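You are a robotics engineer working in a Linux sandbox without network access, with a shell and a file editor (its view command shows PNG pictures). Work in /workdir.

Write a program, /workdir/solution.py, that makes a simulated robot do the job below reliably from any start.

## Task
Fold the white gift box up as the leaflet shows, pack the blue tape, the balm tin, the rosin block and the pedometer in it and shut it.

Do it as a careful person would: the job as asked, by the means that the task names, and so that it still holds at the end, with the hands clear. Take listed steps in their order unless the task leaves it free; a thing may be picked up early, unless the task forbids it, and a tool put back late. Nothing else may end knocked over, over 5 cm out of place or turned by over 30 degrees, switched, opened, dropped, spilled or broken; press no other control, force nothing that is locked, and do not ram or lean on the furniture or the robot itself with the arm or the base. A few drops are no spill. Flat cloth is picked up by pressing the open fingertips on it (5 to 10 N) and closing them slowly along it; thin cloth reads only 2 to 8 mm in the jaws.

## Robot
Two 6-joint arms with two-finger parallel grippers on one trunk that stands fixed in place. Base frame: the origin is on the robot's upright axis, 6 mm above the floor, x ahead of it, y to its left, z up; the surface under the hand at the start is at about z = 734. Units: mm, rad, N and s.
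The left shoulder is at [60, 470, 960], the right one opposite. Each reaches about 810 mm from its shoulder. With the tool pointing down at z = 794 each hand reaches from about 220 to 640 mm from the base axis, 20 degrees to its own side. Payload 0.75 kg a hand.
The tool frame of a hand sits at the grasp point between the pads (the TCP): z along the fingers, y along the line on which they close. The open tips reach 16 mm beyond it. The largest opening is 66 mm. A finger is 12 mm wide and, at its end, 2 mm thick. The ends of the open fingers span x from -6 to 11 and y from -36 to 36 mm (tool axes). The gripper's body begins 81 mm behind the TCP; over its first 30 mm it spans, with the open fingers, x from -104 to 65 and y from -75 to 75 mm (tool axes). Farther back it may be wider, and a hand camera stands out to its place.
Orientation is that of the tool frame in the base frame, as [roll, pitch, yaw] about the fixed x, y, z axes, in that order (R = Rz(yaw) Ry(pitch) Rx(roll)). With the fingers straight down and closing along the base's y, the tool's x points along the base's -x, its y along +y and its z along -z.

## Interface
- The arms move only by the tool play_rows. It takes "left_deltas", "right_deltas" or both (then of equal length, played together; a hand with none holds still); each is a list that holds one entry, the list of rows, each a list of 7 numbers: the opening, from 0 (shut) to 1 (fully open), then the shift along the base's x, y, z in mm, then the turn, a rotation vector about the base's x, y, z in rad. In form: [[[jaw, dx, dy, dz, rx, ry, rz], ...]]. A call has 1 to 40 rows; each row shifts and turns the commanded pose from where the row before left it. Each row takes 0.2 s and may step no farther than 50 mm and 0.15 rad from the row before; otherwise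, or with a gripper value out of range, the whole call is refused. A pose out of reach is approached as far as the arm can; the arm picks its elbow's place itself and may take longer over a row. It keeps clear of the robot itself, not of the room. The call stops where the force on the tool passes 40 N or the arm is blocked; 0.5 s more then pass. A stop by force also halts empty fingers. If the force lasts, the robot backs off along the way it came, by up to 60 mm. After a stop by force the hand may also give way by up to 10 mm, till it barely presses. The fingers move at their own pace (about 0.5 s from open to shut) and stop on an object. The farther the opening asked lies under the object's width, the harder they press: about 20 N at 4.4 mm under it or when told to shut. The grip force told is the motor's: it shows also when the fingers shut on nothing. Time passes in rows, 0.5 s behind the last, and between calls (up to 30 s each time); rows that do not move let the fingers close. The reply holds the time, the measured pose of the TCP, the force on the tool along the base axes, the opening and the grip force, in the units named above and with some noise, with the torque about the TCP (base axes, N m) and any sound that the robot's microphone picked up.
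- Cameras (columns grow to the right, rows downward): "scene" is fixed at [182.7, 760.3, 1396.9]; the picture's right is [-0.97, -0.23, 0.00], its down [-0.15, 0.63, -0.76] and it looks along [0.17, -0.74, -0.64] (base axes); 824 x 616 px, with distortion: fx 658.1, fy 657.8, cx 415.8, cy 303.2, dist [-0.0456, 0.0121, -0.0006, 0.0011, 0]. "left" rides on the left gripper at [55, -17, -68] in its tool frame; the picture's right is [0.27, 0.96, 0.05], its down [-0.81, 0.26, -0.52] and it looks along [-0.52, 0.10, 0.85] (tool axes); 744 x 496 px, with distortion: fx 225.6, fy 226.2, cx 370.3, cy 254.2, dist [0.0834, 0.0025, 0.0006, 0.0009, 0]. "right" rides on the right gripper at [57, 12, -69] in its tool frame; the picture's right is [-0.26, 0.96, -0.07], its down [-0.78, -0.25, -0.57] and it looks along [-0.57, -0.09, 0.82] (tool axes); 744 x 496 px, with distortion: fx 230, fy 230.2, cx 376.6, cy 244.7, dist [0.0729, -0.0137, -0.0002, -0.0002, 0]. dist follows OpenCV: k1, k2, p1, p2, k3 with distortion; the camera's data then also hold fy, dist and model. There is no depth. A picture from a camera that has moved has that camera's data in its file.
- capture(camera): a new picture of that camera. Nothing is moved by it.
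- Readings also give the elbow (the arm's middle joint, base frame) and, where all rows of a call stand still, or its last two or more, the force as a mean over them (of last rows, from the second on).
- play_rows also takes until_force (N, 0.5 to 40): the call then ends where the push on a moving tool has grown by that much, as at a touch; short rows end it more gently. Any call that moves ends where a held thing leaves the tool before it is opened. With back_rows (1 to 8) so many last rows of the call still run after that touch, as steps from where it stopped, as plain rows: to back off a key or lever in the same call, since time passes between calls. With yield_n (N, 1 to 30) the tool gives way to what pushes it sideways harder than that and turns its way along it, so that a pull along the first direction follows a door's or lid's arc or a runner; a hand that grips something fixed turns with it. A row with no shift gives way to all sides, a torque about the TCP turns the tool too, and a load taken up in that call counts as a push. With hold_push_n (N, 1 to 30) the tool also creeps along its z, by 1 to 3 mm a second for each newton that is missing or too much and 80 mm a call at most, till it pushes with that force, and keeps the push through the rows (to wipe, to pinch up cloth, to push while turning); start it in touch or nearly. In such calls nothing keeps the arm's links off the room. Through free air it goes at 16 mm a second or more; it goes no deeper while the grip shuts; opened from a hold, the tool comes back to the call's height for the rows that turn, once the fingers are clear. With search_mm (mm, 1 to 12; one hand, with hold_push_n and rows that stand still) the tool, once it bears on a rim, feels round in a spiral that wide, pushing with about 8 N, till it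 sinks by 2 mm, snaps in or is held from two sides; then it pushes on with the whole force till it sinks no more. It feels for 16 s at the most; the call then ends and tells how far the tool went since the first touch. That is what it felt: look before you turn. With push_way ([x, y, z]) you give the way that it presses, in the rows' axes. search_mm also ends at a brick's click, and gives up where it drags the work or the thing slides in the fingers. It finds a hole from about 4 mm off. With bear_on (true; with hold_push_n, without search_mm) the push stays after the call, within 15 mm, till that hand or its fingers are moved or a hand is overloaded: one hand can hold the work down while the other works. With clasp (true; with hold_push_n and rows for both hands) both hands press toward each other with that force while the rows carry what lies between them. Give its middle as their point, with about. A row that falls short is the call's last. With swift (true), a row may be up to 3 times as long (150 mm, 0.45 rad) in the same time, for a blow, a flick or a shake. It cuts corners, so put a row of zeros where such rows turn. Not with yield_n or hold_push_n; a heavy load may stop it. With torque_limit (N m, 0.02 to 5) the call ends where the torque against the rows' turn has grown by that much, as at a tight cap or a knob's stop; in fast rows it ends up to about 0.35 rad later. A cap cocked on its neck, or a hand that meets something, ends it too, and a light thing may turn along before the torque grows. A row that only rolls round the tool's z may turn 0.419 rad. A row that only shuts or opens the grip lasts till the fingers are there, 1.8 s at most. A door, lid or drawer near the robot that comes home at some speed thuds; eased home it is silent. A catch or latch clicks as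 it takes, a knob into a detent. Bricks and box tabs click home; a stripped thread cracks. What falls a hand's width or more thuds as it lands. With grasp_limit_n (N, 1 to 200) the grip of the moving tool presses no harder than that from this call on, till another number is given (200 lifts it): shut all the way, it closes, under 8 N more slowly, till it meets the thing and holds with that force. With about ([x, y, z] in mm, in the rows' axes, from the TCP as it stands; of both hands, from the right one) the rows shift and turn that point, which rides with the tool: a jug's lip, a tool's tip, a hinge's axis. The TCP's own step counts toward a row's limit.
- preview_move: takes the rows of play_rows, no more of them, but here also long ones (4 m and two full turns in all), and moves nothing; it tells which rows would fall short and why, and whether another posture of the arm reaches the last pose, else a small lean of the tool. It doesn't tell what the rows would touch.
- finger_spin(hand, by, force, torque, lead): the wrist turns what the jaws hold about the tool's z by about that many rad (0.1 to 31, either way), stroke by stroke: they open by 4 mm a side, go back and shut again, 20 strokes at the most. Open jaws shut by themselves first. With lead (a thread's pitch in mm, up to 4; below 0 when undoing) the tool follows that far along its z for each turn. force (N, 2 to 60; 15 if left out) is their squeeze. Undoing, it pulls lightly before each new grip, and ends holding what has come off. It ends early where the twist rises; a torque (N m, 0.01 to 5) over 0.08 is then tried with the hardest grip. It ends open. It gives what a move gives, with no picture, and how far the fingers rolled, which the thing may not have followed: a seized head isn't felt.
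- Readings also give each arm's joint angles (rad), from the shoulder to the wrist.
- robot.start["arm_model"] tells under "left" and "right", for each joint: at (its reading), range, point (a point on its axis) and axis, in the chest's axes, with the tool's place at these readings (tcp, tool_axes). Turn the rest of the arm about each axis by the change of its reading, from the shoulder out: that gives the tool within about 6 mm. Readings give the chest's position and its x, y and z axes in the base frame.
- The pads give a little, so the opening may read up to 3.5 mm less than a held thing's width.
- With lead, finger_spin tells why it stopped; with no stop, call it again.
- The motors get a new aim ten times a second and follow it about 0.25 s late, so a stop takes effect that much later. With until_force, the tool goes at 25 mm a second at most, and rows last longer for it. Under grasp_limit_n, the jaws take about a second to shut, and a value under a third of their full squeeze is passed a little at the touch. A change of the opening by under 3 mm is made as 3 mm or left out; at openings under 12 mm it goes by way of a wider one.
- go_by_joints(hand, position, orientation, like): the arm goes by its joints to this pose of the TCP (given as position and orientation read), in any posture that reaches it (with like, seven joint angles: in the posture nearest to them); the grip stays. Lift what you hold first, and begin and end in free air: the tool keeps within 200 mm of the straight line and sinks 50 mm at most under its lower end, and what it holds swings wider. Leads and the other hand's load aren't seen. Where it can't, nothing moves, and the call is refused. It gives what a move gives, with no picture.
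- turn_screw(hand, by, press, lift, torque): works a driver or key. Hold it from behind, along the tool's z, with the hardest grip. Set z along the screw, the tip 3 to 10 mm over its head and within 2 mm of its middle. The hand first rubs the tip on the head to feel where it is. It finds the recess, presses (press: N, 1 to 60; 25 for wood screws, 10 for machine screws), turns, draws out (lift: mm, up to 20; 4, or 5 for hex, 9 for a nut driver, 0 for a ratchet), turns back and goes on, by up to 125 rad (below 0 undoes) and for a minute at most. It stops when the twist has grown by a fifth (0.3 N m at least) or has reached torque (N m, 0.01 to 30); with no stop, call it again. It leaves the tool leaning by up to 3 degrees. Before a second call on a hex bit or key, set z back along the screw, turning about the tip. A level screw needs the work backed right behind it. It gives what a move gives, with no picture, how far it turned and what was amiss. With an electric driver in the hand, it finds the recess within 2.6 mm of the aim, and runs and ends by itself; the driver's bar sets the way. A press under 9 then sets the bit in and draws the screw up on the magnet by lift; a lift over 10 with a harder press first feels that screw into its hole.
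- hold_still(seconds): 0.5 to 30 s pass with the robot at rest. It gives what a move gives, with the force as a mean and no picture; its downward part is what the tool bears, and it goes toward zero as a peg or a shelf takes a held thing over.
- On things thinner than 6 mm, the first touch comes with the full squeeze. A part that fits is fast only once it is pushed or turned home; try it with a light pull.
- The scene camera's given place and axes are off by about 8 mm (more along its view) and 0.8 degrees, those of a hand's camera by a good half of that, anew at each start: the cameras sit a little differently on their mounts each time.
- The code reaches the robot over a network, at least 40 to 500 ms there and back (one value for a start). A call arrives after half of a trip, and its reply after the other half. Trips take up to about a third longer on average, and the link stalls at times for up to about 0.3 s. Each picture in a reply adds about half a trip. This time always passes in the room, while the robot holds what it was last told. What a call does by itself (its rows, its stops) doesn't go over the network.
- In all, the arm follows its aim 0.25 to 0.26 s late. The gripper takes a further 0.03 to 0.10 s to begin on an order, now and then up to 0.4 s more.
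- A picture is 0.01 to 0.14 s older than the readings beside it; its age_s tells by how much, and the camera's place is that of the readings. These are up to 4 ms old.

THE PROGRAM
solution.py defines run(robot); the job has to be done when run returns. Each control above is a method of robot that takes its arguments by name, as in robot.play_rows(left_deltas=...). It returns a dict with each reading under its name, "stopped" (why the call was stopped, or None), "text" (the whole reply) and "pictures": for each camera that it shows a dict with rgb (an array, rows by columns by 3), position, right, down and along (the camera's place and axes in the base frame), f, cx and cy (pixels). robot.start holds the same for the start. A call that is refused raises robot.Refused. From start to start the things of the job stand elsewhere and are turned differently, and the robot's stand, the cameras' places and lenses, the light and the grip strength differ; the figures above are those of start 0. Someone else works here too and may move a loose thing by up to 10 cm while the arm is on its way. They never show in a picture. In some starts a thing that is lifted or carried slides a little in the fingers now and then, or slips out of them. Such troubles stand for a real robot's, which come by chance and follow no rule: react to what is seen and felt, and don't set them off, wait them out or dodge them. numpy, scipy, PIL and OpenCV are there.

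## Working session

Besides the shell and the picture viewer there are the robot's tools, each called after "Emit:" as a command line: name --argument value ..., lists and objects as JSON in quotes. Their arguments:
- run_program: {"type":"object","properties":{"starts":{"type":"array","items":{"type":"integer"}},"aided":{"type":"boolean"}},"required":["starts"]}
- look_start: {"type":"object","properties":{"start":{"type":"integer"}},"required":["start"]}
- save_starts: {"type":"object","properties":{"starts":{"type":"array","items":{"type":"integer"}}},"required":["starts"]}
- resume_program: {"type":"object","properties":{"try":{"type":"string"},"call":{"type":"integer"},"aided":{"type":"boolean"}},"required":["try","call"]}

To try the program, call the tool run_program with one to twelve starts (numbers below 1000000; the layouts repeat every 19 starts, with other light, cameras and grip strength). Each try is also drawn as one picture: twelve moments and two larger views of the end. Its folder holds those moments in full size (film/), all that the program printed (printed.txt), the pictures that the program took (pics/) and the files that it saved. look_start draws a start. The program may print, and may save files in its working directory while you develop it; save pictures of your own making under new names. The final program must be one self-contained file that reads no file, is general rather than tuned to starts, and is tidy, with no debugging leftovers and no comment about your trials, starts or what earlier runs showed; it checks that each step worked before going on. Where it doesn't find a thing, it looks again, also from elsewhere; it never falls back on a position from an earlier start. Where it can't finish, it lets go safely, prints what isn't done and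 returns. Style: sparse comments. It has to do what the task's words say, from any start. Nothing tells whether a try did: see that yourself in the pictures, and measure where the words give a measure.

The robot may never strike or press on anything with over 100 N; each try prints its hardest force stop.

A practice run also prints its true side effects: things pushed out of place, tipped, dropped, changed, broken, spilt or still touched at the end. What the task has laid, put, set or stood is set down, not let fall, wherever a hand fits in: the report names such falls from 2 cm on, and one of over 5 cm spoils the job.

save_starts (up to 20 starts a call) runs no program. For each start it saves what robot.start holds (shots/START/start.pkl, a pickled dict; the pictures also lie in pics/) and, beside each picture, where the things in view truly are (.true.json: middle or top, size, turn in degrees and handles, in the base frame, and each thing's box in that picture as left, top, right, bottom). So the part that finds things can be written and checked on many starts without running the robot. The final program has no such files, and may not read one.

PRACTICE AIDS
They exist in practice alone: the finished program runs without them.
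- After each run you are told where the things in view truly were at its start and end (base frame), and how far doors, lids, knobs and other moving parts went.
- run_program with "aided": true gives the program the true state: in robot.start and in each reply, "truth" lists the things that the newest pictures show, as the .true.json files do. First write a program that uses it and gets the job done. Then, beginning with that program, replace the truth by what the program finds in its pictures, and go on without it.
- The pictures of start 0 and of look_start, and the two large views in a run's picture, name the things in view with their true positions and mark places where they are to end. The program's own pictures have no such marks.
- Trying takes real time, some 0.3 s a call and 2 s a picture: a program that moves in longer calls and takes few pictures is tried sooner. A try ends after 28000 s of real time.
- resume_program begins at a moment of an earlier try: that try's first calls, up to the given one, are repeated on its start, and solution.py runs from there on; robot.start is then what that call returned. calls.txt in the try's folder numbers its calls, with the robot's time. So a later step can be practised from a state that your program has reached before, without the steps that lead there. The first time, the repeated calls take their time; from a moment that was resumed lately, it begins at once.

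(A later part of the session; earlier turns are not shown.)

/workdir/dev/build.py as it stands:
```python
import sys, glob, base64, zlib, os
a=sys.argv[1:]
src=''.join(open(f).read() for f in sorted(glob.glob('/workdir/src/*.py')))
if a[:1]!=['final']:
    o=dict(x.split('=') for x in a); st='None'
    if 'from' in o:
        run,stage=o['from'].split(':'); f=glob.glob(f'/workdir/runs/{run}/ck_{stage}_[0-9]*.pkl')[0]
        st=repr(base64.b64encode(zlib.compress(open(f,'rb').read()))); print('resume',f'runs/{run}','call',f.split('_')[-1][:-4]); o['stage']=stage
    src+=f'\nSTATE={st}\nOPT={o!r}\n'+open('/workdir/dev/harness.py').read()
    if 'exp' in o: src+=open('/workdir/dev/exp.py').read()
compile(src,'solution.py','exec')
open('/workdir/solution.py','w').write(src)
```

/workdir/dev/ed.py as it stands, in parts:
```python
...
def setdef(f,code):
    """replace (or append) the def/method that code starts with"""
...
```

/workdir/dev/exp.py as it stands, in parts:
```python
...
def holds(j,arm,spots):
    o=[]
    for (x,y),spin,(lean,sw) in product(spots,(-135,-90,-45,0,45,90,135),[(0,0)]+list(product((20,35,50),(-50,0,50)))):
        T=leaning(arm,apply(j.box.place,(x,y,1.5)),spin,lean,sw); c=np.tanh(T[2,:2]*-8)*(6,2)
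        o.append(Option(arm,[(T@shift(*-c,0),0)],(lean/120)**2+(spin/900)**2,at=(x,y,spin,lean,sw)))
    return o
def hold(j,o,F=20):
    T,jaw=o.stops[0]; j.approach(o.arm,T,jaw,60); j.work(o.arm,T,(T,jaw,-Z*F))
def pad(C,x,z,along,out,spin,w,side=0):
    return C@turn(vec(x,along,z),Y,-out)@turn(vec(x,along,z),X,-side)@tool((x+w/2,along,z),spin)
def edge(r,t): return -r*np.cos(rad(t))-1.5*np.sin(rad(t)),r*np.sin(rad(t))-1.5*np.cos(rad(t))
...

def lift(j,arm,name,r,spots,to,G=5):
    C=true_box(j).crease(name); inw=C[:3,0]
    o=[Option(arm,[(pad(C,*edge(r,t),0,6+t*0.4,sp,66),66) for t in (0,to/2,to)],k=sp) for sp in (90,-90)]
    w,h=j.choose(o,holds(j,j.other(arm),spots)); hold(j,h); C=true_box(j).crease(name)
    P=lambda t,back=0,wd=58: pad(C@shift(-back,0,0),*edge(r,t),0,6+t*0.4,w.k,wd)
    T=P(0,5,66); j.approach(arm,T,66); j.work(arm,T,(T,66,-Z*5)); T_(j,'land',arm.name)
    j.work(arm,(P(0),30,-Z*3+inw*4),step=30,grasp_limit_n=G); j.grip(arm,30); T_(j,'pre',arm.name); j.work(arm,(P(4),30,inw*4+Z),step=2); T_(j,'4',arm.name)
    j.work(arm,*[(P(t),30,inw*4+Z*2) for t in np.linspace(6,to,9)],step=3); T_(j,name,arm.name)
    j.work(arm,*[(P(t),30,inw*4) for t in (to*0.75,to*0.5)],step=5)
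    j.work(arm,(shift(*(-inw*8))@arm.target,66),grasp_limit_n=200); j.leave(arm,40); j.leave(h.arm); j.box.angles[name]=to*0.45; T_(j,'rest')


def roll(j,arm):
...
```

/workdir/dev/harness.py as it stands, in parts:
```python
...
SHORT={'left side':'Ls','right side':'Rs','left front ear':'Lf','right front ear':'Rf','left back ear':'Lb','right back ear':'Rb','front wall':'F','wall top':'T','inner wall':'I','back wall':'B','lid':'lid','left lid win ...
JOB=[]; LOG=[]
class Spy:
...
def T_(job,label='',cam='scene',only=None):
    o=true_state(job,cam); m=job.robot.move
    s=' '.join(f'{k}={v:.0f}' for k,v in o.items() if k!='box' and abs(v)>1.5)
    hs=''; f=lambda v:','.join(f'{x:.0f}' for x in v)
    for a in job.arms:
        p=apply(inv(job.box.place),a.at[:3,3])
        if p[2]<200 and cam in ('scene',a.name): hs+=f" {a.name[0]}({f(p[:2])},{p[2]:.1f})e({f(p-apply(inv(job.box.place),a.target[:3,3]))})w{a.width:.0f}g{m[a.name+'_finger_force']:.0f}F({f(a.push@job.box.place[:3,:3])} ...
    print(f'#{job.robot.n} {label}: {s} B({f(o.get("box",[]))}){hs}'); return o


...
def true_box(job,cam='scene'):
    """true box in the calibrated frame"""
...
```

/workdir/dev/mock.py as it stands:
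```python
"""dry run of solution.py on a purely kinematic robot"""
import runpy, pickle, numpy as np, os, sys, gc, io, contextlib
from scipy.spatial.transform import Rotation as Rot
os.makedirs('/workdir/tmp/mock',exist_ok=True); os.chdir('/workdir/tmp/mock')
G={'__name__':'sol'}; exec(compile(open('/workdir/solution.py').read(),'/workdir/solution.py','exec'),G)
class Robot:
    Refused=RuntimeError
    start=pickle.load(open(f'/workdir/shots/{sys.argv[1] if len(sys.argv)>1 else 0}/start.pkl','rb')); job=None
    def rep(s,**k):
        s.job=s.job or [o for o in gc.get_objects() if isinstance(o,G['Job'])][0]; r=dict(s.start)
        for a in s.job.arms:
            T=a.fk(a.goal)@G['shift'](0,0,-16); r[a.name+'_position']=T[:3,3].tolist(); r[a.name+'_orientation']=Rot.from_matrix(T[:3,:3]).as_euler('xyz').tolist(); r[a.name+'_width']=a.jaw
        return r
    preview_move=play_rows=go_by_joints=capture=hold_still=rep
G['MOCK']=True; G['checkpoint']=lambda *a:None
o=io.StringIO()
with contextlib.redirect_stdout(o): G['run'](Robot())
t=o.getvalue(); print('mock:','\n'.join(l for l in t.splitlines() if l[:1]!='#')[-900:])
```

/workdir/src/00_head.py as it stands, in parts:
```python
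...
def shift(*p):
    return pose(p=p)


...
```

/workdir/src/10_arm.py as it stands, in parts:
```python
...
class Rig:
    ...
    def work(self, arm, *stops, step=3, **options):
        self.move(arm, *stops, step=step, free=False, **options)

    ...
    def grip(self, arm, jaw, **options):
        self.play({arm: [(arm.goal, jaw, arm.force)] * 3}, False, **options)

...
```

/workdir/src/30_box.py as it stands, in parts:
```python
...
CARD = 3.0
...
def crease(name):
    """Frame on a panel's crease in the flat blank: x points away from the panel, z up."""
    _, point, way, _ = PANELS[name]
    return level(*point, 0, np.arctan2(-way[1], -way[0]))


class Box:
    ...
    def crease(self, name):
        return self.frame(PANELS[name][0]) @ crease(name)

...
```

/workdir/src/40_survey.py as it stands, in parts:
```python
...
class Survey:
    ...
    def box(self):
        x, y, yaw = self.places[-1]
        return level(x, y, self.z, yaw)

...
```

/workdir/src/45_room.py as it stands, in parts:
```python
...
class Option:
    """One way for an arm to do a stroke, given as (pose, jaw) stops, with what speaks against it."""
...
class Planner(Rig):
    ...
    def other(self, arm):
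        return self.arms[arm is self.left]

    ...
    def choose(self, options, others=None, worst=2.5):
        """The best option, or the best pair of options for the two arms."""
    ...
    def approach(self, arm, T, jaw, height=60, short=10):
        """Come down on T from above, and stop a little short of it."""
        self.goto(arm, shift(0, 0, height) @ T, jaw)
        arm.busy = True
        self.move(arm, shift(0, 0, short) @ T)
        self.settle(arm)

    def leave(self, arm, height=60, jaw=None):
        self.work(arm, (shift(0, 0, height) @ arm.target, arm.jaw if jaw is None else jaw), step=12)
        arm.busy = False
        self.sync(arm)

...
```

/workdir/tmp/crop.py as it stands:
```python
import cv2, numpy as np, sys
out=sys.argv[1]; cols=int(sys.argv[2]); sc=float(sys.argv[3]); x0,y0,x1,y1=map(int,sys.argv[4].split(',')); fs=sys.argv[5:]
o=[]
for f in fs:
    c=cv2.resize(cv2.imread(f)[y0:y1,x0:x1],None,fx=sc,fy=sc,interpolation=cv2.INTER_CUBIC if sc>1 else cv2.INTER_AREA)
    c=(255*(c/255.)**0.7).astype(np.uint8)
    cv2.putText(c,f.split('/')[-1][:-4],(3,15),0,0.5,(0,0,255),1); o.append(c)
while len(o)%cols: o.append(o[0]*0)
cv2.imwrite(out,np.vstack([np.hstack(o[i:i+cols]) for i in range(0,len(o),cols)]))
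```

```bash
cd /workdir; cat > tmp/sv.py <<'EOF'
import sys,pickle,numpy as np
np.set_printoptions(precision=0,suppress=True,linewidth=200)
run,arm,a,b=sys.argv[1:5]; q0=None
for n,name,aim,q,F,Tq,way,st,mv in pickle.load(open(f'runs/{run}/servo.pkl','rb')):
    if name[0]==arm and int(a)<=n<=int(b) and mv:
        q0=q if q0 is None else q0; print(n,'dq',(q-q0)*1e3,'lag',(aim-q)*1e3,'way',way,'F',np.array(F)); q0=q
EOF
python3 tmp/sv.py 034_start0 r 236 252
```

```text
241 dq [0. 0. 0. 0. 0. 0.] lag [  3. -48.  -9.  -2.   1.  -1.] way [ 1. -1. -1. -1.  1. -1.] F [ 2.  2. -8.]
242 dq [   2.   88.   26.    5. -117.   -8.] lag [ 1. -2. -5.  5.  5. -4.] way [ 1.  1.  1.  1. -1. -1.] F [3. 2. 5.]
243 dq [-0. 20. -1.  2. -6. -9.] lag [ 1.  8.  0. -1.  4.  2.] way [ 1.  1.  1. -1.  1. -1.] F [2. 3. 9.]
245 dq [  3.  -1. -15.   5. -10.  12.] lag [  4. -38.  -8.   5.  -8.  -3.] way [ 1. -1. -1.  1. -1.  1.] F [-3. -4. -4.]
246 dq [ 1.  0. -2.  8. -6. -3.] lag [  3. -38.  -6.  -3.  -2.   0.] way [ 1. -1. -1.  1. -1.  1.] F [-1. -2. -5.]
248 dq [ -9. -22.  25.  23. -16. -31.] lag [ -3. -50.   1.   4.  -4.  -2.] way [-1. -1.  1.  1. -1. -1.] F [13. 17. -7.]
250 dq [ -53. -179.  110.  366.  -78. -277.] lag [ -2. -47.  -4.   7.   0.  -5.] way [-1. -1.  1.  1. -1. -1.] F [13. 14. -6.]
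252 dq [  16.   72.  -23. -202.   30.  143.] lag [  5.  -4. -15.  -2.   6.   2.] way [ 1.  1. -1. -1.  1.  1.] F [-11. -12.   2.]
```

```bash
cd /workdir; dev/p <<'EOF'
setdef('dev/exp.py','''
def lift(j,arm,name,r,spots,to,G=5):
    C=true_box(j).crease(name); inw=C[:3,0]
    o=[Option(arm,[(pad(C,*edge(r,t),0,8+t*0.3,sp,66),66) for t in (0,to/2,to)],k=sp) for sp in (90,-90)]
    w,h=j.choose(o,holds(j,j.other(arm),spots)); hold(j,h); C=true_box(j).crease(name)
    P=lambda t,back=0,wd=56: pad(C@shift(-back,0,0),*edge(r,t),0,8+t*0.3,w.k,wd)
    T=P(0,5,66); j.approach(arm,T,66); j.work(arm,T,(T,66,-Z*3))
    j.work(arm,(T,24,-Z*5),step=30,grasp_limit_n=G); j.work(arm,(T,24,-Z*6),(T,24,-Z*6)); T_(j,'pre',arm.name)
    j.work(arm,*[(P(t),24,inw*4+Z*2) for t in np.linspace(3,to,9)],step=3); T_(j,name,arm.name)
    j.work(arm,*[(P(t),24,inw*4) for t in (to*0.75,to*0.55)],step=5)
    j.work(arm,(shift(*(-inw*8))@arm.target,66),grasp_limit_n=200); j.leave(arm,40); j.leave(h.arm); j.box.angles[name]=to*0.45; T_(j,'rest')
''')
EOF
python3 dev/build.py exp=e3 from=031_start0:ears1 && python3 dev/mock.py
```

```text
resume runs/031_start0 call 234
mock: cost 0.26 | r j1 0.09 q3 1.3 room 42 (-90, 0) | l j4 0.40 q3 0.6 room 73 (0, 60, 0, 20, -50) | apart 29
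```

Emit:
resume_program --try "runs/031_start0" --call 234 --aided true

```text
start 0: the program ran to its end; ended at 597 s after 21 calls; force stops 0; side effects: none; picture: runs/035_start0/film.png
truly, at the start (base frame, mm): white gift box middle [390.0, 57.0, 735.0], turned -14.0 degrees; blue tape middle [272.0, -260.0, 748.0], turned 16.0 degrees; white gift box inside top [391.0, 58.0, 737.0], turned -14.0 degrees; balm tin middle [288.0, -204.0, 748.0], turned -5.0 degrees; rosin block middle [359.0, -218.0, 748.0], turned 115.0 degrees; pedometer middle [374.0, -292.0, 747.0], turned 23.0 degrees; white gift box left front ear middle [261.0, -28.0, 735.0], turned to -0.0 degrees (shut 90.0, open 0.0); white gift box front wall middle [364.0, -51.0, 735.0], turned to -0.0 degrees (shut 90.0, open 0.0); white gift box left side middle [288.0, 81.0, 735.0], turned to 0.0 degrees (shut 90.0, open 0.0); white gift box wall top middle [358.0, -78.0, 735.0], turned to -0.0 degrees (shut 90.0, open 0.0); white gift box inner wall middle [352.0, -104.0, 735.0], turned to 0.0 degrees (shut 90.0, open 0.0); gift goods tray middle [313.0, -247.0, 739.0], turned -92.0 degrees; white gift box right front ear middle [467.0, -77.0, 735.0], turned to -0.0 degrees (shut 90.0, open 0.0); white gift box left back ear middle [314.0, 188.0, 735.0], turned to 0.0 degrees (shut 90.0, open 0.0); white gift box right side middle [493.0, 32.0, 735.0], turned to 0.0 degrees (shut 90.0, open 0.0); white gift box back wall middle [416.0, 164.0, 735.0], turned to -0.0 degrees (shut 90.0, open 0.0)
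truly, at the end (base frame, mm): white gift box middle [378.0, 98.0, 735.0], turned 9.0 degrees; blue tape middle [272.0, -260.0, 748.0], turned 16.0 degrees; white gift box inside top [378.0, 100.0, 737.0], turned 9.0 degrees; balm tin middle [288.0, -204.0, 748.0], turned -5.0 degrees; rosin block middle [359.0, -218.0, 748.0], turned 115.0 degrees; pedometer middle [374.0, -292.0, 747.0], turned 23.0 degrees; white gift box left side middle [289.0, 85.0, 758.0], turned to 69.0 degrees (shut 90.0, open 0.0); white gift box inner wall middle [403.0, -65.0, 735.0], turned to -0.0 degrees (shut 90.0, open 0.0); white gift box right side middle [465.0, 111.0, 759.0], turned to 76.4 degrees (shut 90.0, open 0.0); white gift box wall top middle [399.0, -38.0, 735.0], turned to -0.3 degrees (shut 90.0, open 0.0); white gift box back wall middle [362.0, 208.0, 735.0], turned to -0.0 degrees (shut 90.0, open 0.0); white gift box front wall middle [395.0, -11.0, 735.0], turned to 0.2 degrees (shut 90.0, open 0.0); white gift box left front ear middle [329.0, 4.0, 768.0], turned to 85.2 degrees (shut 90.0, open 0.0); white gift box right front ear middle [449.0, 23.0, 765.0], turned to 86.5 degrees (shut 90.0, open 0.0); white gift box left back ear middle [269.0, 193.0, 756.0], turned to -10.2 degrees (shut 90.0, open 0.0); white gift box right back ear middle [454.0, 221.0, 757.0], turned to -13.2 degrees (shut 90.0, open 0.0)
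truly, parts that move: white gift box left front ear turns from 90 (shut) to 0 (open) degrees: -0 at the start, -0 to 85.3 on the way, 85.2 at the end; white gift box front wall turns from 90 (shut) to 0 (open) degrees: -0 at the start, -0 to 0.2 on the way, 0.2 at the end; white gift box left side turns from 90 (shut) to 0 (open) degrees: 0 at the start, 0 to 69 on the way, 69 at the end; white gift box wall top turns from 90 (shut) to 0 (open) degrees: -0 at the start, -0.3 to -0 on the way, -0.3 at the end; white gift box inner wall turns from 90 (shut) to 0 (open) degrees: 0 at the start, 0 to 0.1 on the way, -0 at the end; white gift box right front ear turns from 90 (shut) to 0 (open) degrees: -0 at the start, -0 to 86.5 on the way, 86.5 at the end; white gift box left back ear turns from 90 (shut) to 0 (open) degrees: 0 at the start, -10.2 to 0 on the way, -10.2 at the end; white gift box right side turns from 90 (shut) to 0 (open) degrees: 0 at the start, 0 to 76.4 on the way, 76.4 at the end
#245 pre: Ls=69 Rs=76 Rf=86 Lf=85 Lb=-10 Rb=-13 B(378,96,735,8,0) r(0,-170,0.6)e(0,-10,-2)w45g3F(-3,9,-7)16
#247 front: Ls=69 Rs=76 Lf=85 Rf=86 Lb=-10 Rb=-13 B(379,98,735,9,0) r(2,-121,92.1)e(2,5,5)w24g0F(1,1,-0)8
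#254 rest: Ls=69 Rs=76 Lf=85 Rf=86 Lb=-10 Rb=-13 B(378,98,735,9,0) l(-0,31,61.8)e(0,0,0)w0g16F(0,0,0)8 r(1,-159,92.8)e(0,0,0)w66g0F(0,0,-0)8
File "e3:945 > <lambda>:943 > roll:995 AssertionError()
```

```bash
cd /workdir; ls runs/035_start0/pics | grep png | tr '\n' ' '; python3 tmp/crop.py tmp/a.png 1 2.5 220,130,560,330 $(ls runs/035_start0/pics/*right.png | head -1)
```

```text
285_scene.png 286_scene.png 290_scene.png 296_right.png 298_right.png 306_scene.png 307_scene.png 
```

View /workdir/tmp/a.png

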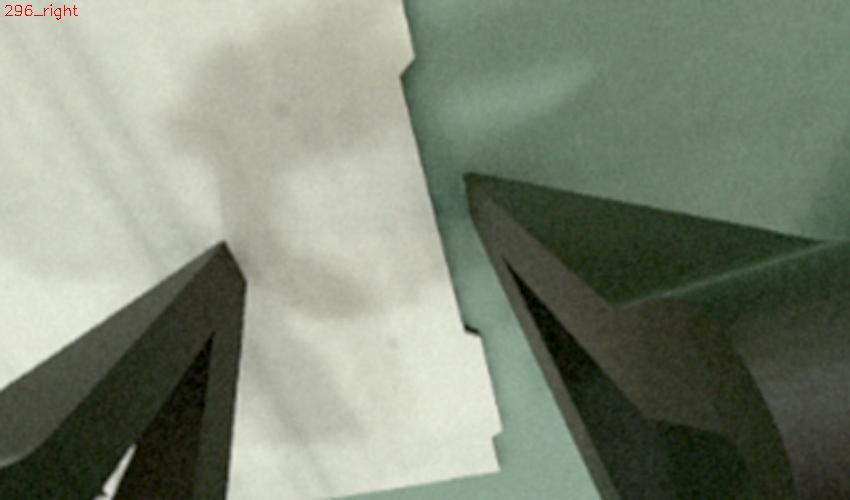

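```bash
cd /workdir
dev/p <<'EOF'
sub('dev/exp.py',"holds(j,j.other(arm),spots)); hold(j,h);","holds(j,j.other(arm),spots)); hold(j,h,9);",
"j.work(arm,T,(T,66,-Z*3))\n    j.work(arm,(T,24,-Z*5),step=30,grasp_limit_n=G); j.work(arm,(T,24,-Z*6),(T,24,-Z*6)); T_(j,'pre',arm.name)",
"j.work(arm,T,(T,66,-Z*7))\n    H=shift(*-inw*7)@h.arm.target; j.work(h.arm,(H,0,-Z*9-inw*6)); T_(j,'slid'); j.work(h.arm,(H,0,-Z*18-inw*5)); C=C@shift(-5,0,0)\n    j.grip(arm,24,grasp_limit_n=G); T_(j,'pre',arm.name)")
EOF
python3 dev/build.py exp=e3 from=031_start0:ears1 && python3 dev/mock.py
```

```text
resume runs/031_start0 call 234
mock: cost 0.26 | r j1 0.09 q3 1.3 room 42 (-90, 0) | l j4 0.40 q3 0.6 room 73 (0, 60, 0, 20, -50) | apart 29
```

Emit:
resume_program --try "runs/031_start0" --call 234 --aided true

```text
start 0: the program ran to its end; ended at 610 s after 26 calls; force stops 0; side effects: none; picture: runs/036_start0/film.png
truly, at the start (base frame, mm): white gift box middle [390.0, 57.0, 735.0], turned -14.0 degrees; blue tape middle [272.0, -260.0, 748.0], turned 16.0 degrees; white gift box inside top [391.0, 58.0, 737.0], turned -14.0 degrees; balm tin middle [288.0, -204.0, 748.0], turned -5.0 degrees; rosin block middle [359.0, -218.0, 748.0], turned 115.0 degrees; pedometer middle [374.0, -292.0, 747.0], turned 23.0 degrees; white gift box left front ear middle [261.0, -28.0, 735.0], turned to -0.0 degrees (shut 90.0, open 0.0); white gift box front wall middle [364.0, -51.0, 735.0], turned to -0.0 degrees (shut 90.0, open 0.0); white gift box left side middle [288.0, 81.0, 735.0], turned to 0.0 degrees (shut 90.0, open 0.0); white gift box wall top middle [358.0, -78.0, 735.0], turned to -0.0 degrees (shut 90.0, open 0.0); white gift box inner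 wall middle [352.0, -104.0, 735.0], turned to 0.0 degrees (shut 90.0, open 0.0); gift goods tray middle [313.0, -247.0, 739.0], turned -92.0 degrees; white gift box right front ear middle [467.0, -77.0, 735.0], turned to -0.0 degrees (shut 90.0, open 0.0); white gift box left back ear middle [314.0, 188.0, 735.0], turned to 0.0 degrees (shut 90.0, open 0.0); white gift box right side middle [493.0, 32.0, 735.0], turned to 0.0 degrees (shut 90.0, open 0.0); white gift box back wall middle [416.0, 164.0, 735.0], turned to -0.0 degrees (shut 90.0, open 0.0)
truly, at the end (base frame, mm): white gift box middle [381.0, 90.0, 735.0], turned 8.0 degrees; blue tape middle [272.0, -260.0, 748.0], turned 16.0 degrees; white gift box inside top [381.0, 92.0, 737.0], turned 8.0 degrees; balm tin middle [288.0, -204.0, 748.0], turned -5.0 degrees; rosin block middle [359.0, -218.0, 748.0], turned 115.0 degrees; pedometer middle [374.0, -292.0, 747.0], turned 23.0 degrees; white gift box inner wall middle [406.0, -73.0, 735.0], turned to -0.2 degrees (shut 90.0, open 0.0); white gift box left side middle [292.0, 77.0, 758.0], turned to 69.0 degrees (shut 90.0, open 0.0); white gift box right side middle [467.0, 103.0, 759.0], turned to 76.4 degrees (shut 90.0, open 0.0); white gift box wall top middle [402.0, -46.0, 735.0], turned to -0.3 degrees (shut 90.0, open 0.0); white gift box back wall middle [365.0, 200.0, 735.0], turned to -0.0 degrees (shut 90.0, open 0.0); white gift box front wall middle [398.0, -19.0, 735.0], turned to 0.4 degrees (shut 90.0, open 0.0); white gift box left front ear middle [332.0, -4.0, 768.0], turned to 85.2 degrees (shut 90.0, open 0.0); white gift box right front ear middle [452.0, 15.0, 765.0], turned to 86.4 degrees (shut 90.0, open 0.0); white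 gift box left back ear middle [271.0, 185.0, 756.0], turned to -10.2 degrees (shut 90.0, open 0.0); white gift box right back ear middle [457.0, 212.0, 757.0], turned to -13.2 degrees (shut 90.0, open 0.0)
truly, parts that move: white gift box left front ear turns from 90 (shut) to 0 (open) degrees: -0 at the start, -0 to 85.3 on the way, 85.2 at the end; white gift box front wall turns from 90 (shut) to 0 (open) degrees: -0 at the start, -0 to 0.4 on the way, 0.4 at the end; white gift box left side turns from 90 (shut) to 0 (open) degrees: 0 at the start, 0 to 69 on the way, 69 at the end; white gift box wall top turns from 90 (shut) to 0 (open) degrees: -0 at the start, -0.3 to -0 on the way, -0.3 at the end; white gift box inner wall turns from 90 (shut) to 0 (open) degrees: 0 at the start, -0.2 to 0.1 on the way, -0.2 at the end; white gift box right front ear turns from 90 (shut) to 0 (open) degrees: -0 at the start, -0 to 86.5 on the way, 86.4 at the end; white gift box left back ear turns from 90 (shut) to 0 (open) degrees: 0 at the start, -10.2 to 0 on the way, -10.2 at the end; white gift box right side turns from 90 (shut) to 0 (open) degrees: 0 at the start, 0 to 76.4 on the way, 76.4 at the end
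#247 slid: Rs=76 Lf=85 Ls=69 Rf=86 Rb=-13 Lb=-10 B(381,89,735,8,0) l(3,21,1.6)e(3,-2,0)w0g16F(-2,-4,-7)31 r(0,-161,2.4)e(0,-1,-1)w65g0F(-1,1,-7)18
#250 pre: Rs=76 Ls=69 Lf=85 Rf=86 Rb=-13 Lb=-10 B(381,89,735,8,0) r(1,-170,0.8)e(1,-10,-2)w47g4F(-2,7,-8)16
#252 front: Rs=76 Ls=69 Lf=85 Rf=86 Rb=-13 Lb=-10 B(381,90,735,8,0) r(2,-127,92.9)e(2,4,6)w25g0F(-0,2,-1)8
#259 rest: Ls=69 Rs=76 Lf=85 Rf=86 Lb=-10 Rb=-13 B(381,90,735,8,0) l(2,23,63.5)e(0,0,0)w0g16F(0,0,0)9 r(1,-164,92.7)e(0,0,0)w66g0F(0,0,0)8
File "e3:945 > <lambda>:943 > roll:996 AssertionError()
```

```bash
cd /workdir; python3 tmp/sv.py 036_start0 r 240 252; python3 tmp/crop.py tmp/a.png 1 2.5 260,150,500,330 $(ls runs/036_start0/pics/*right.png | head -1)
```

```text
241 dq [0. 0. 0. 0. 0. 0.] lag [  2. -48.  -6.   1.   3.  -7.] way [ 1. -1. -1. -1.  1. -1.] F [ 7.  8. -7.]
242 dq [   1.   89.   27.   19. -111.  -30.] lag [ 1. -2. -3. -2.  0.  5.] way [ 1.  1.  1.  1. -1. -1.] F [2. 2. 5.]
243 dq [-1.  2. -3. -9.  6.  7.] lag [ -5.  -4. -14.   2.   3.   5.] way [-1.  1. -1. -1.  1.  1.] F [-12. -12.   4.]
244 dq [-1.  3. -6.  2. -2.  4.] lag [-4. -7. -8.  4. -2.  2.] way [-1.  1. -1.  1. -1.  1.] F [-5. -5.  4.]
245 dq [ -1.  17.   5.   2. -17.  -7.] lag [-3.  9.  8. -0.  9. -2.] way [-1.  1.  1. -1.  1. -1.] F [ 9. 11. 11.]
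249 dq [-10.  -1.   8. -10.  12.   4.] lag [ 8. 11.  1. 10. -4. -5.] way [-1.  1.  1. -1.  1. -1.] F [ 1. -5. 16.]
251 dq [ -24. -186.   65.  298.  -50. -207.] lag [  2. -45. -15.   9.   2.  -4.] way [ 1. -1. -1.  1.  1. -1.] F [ 0. -1. -8.]
```

View /workdir/tmp/a.png

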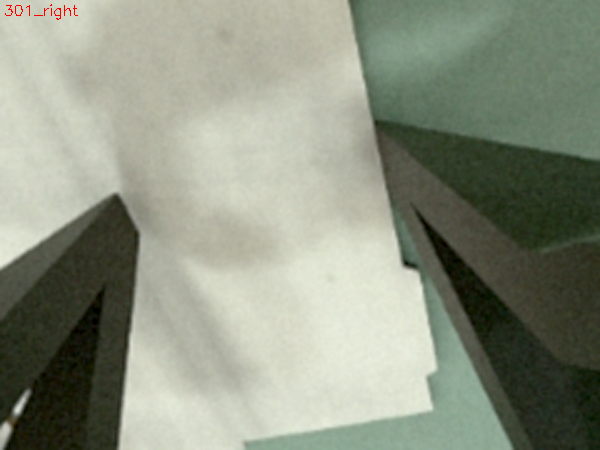

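```bash
cd /workdir; dev/p <<'EOF'
sub('dev/exp.py',"    j.work(arm,*[(P(t),24,inw*4+Z*2) for t in np.linspace(3,to,9)]","    for t in (0.5,2,4,7,11): j.work(arm,(P(t,0,50),24,inw*8+Z*t/5),step=1); T_(j,t,arm.name,only='FTI')\n    j.work(arm,*[(P(t),24,inw*4+Z*2) for t in np.linspace(15,to,9)]","spots,to,G=5","spots,to,G=7","; T_(j,'slid')","")
sub('dev/harness.py',"if k!='box' and abs(v)>1.5)","if k!='box' and (abs(v-SEEN.get(k,0))>1.2 or k in (only or '')) and not SEEN.update({k:v}))","JOB=[]; LOG=[]","JOB=[]; LOG=[]; SEEN={}")
EOF
python3 dev/build.py exp=e3 from=031_start0:ears1 && python3 dev/mock.py
```

```text
resume runs/031_start0 call 234
mock: cost 0.26 | r j1 0.09 q3 1.3 room 42 (-90, 0) | l j4 0.40 q3 0.6 room 73 (0, 60, 0, 20, -50) | apart 29
```

Emit:
resume_program --try "runs/031_start0" --call 234 --aided true

```text
start 0: the program ran to its end; ended at 624 s after 36 calls; force stops 0; side effects: none; picture: runs/037_start0/film.png
truly, at the start (base frame, mm): white gift box middle [390.0, 57.0, 735.0], turned -14.0 degrees; blue tape middle [272.0, -260.0, 748.0], turned 16.0 degrees; white gift box inside top [391.0, 58.0, 737.0], turned -14.0 degrees; balm tin middle [288.0, -204.0, 748.0], turned -5.0 degrees; rosin block middle [359.0, -218.0, 748.0], turned 115.0 degrees; pedometer middle [374.0, -292.0, 747.0], turned 23.0 degrees; white gift box left front ear middle [261.0, -28.0, 735.0], turned to -0.0 degrees (shut 90.0, open 0.0); white gift box front wall middle [364.0, -51.0, 735.0], turned to -0.0 degrees (shut 90.0, open 0.0); white gift box left side middle [288.0, 81.0, 735.0], turned to 0.0 degrees (shut 90.0, open 0.0); white gift box wall top middle [358.0, -78.0, 735.0], turned to -0.0 degrees (shut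 90.0, open 0.0); white gift box inner wall middle [352.0, -104.0, 735.0], turned to 0.0 degrees (shut 90.0, open 0.0); gift goods tray middle [313.0, -247.0, 739.0], turned -92.0 degrees; white gift box right front ear middle [467.0, -77.0, 735.0], turned to -0.0 degrees (shut 90.0, open 0.0); white gift box left back ear middle [314.0, 188.0, 735.0], turned to 0.0 degrees (shut 90.0, open 0.0); white gift box right side middle [493.0, 32.0, 735.0], turned to 0.0 degrees (shut 90.0, open 0.0); white gift box back wall middle [416.0, 164.0, 735.0], turned to -0.0 degrees (shut 90.0, open 0.0)
truly, at the end (base frame, mm): white gift box middle [381.0, 94.0, 735.0], turned 10.0 degrees; blue tape middle [272.0, -260.0, 748.0], turned 16.0 degrees; white gift box inside top [381.0, 95.0, 737.0], turned 10.0 degrees; balm tin middle [288.0, -204.0, 748.0], turned -5.0 degrees; rosin block middle [359.0, -218.0, 748.0], turned 115.0 degrees; pedometer middle [374.0, -292.0, 747.0], turned 23.0 degrees; white gift box inner wall middle [409.0, -69.0, 736.0], turned to -1.5 degrees (shut 90.0, open 0.0); white gift box left side middle [292.0, 78.0, 758.0], turned to 69.0 degrees (shut 90.0, open 0.0); white gift box right side middle [467.0, 109.0, 759.0], turned to 76.4 degrees (shut 90.0, open 0.0); white gift box wall top middle [405.0, -42.0, 735.0], turned to 3.0 degrees (shut 90.0, open 0.0); white gift box back wall middle [362.0, 203.0, 735.0], turned to -0.0 degrees (shut 90.0, open 0.0); white gift box left front ear middle [334.0, -1.0, 768.0], turned to 85.2 degrees (shut 90.0, open 0.0); white gift box front wall middle [400.0, -15.0, 735.0], turned to 0.0 degrees (shut 90.0, open 0.0); white gift box right front ear middle [454.0, 20.0, 765.0], turned to 86.4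 degrees (shut 90.0, open 0.0); white gift box left back ear middle [269.0, 186.0, 756.0], turned to -10.2 degrees (shut 90.0, open 0.0); white gift box right back ear middle [454.0, 217.0, 757.0], turned to -13.2 degrees (shut 90.0, open 0.0)
truly, parts that move: white gift box left front ear turns from 90 (shut) to 0 (open) degrees: -0 at the start, -0 to 85.3 on the way, 85.2 at the end; white gift box front wall turns from 90 (shut) to 0 (open) degrees: -0 at the start, -0 to 3.2 on the way, 0 at the end; white gift box left side turns from 90 (shut) to 0 (open) degrees: 0 at the start, 0 to 69 on the way, 69 at the end; white gift box wall top turns from 90 (shut) to 0 (open) degrees: -0 at the start, -0.1 to 9.8 on the way, 3 at the end; white gift box inner wall turns from 90 (shut) to 0 (open) degrees: 0 at the start, -1.5 to 9.4 on the way, -1.5 at the end; white gift box right front ear turns from 90 (shut) to 0 (open) degrees: -0 at the start, -0 to 86.5 on the way, 86.4 at the end; white gift box left back ear turns from 90 (shut) to 0 (open) degrees: 0 at the start, -10.2 to 0 on the way, -10.2 at the end; white gift box right side turns from 90 (shut) to 0 (open) degrees: 0 at the start, 0 to 76.4 on the way, 76.4 at the end
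#250 pre: Rs=76 Ls=69 Lf=85 Rf=86 Lb=-10 Rb=-13 B(380,89,735,8,0) r(1,-173,0.3)e(1,-14,-3)w39g6F(-2,10,-9)19
#252 0.5: I=-0 T=-0 F=0 B(381,93,735,9,0) r(6,-171,1.6)e(6,-4,-1)w37g5F(-3,10,2)15
#254 2: I=-0 T=-0 F=0 B(381,93,735,9,0) r(7,-172,1.6)e(7,-4,-4)w36g6F(-4,9,5)15
#256 4: I=-0 T=-0 F=2 B(381,93,735,9,0) r(7,-172,5.5)e(7,-5,-4)w35g6F(-6,10,6)17
#258 7: I=4 T=4 F=3 B(381,93,735,10,0) r(8,-171,14.5)e(8,-4,-1)w34g5F(-6,10,4)16
#260 11: I=9 T=10 F=3 B(381,94,735,10,0) r(8,-169,23.7)e(8,-3,1)w33g6F(-5,10,3)10
#262 front: T=3 F=0 I=-2 B(381,94,735,10,0) r(0,-127,91.4)e(0,4,4)w24g0F(-0,2,1)8
#269 rest:  B(381,94,735,10,0) l(2,24,61.7)e(0,0,0)w0g16F(0,0,0)9 r(-1,-164,91.8)e(0,0,0)w66g0F(0,0,0)10
File "e3:945 > <lambda>:943 > roll:997 AssertionError()
```

```bash
cd /workdir && ls && wc -l src/* dev/*
```

```text
dev
pics
runs
shots
solution.py
src
start0
tmp
   94 src/00_head.py
  222 src/10_arm.py
   98 src/20_view.py
  111 src/30_box.py
   56 src/40_survey.py
  133 src/45_room.py
   91 src/50_job.py
   12 dev/build.py
   21 dev/ed.py
  145 dev/exp.py
   61 dev/exp_old1.py
   63 dev/exp_old2.py
   39 dev/flat.py
   88 dev/harness.py
   27 dev/kin0.py
   28 dev/kin1.py
    4 dev/lib.py
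   18 dev/mock.py
    2 dev/p
   32 dev/probe.py
   11 dev/util.py
 1356 total
```

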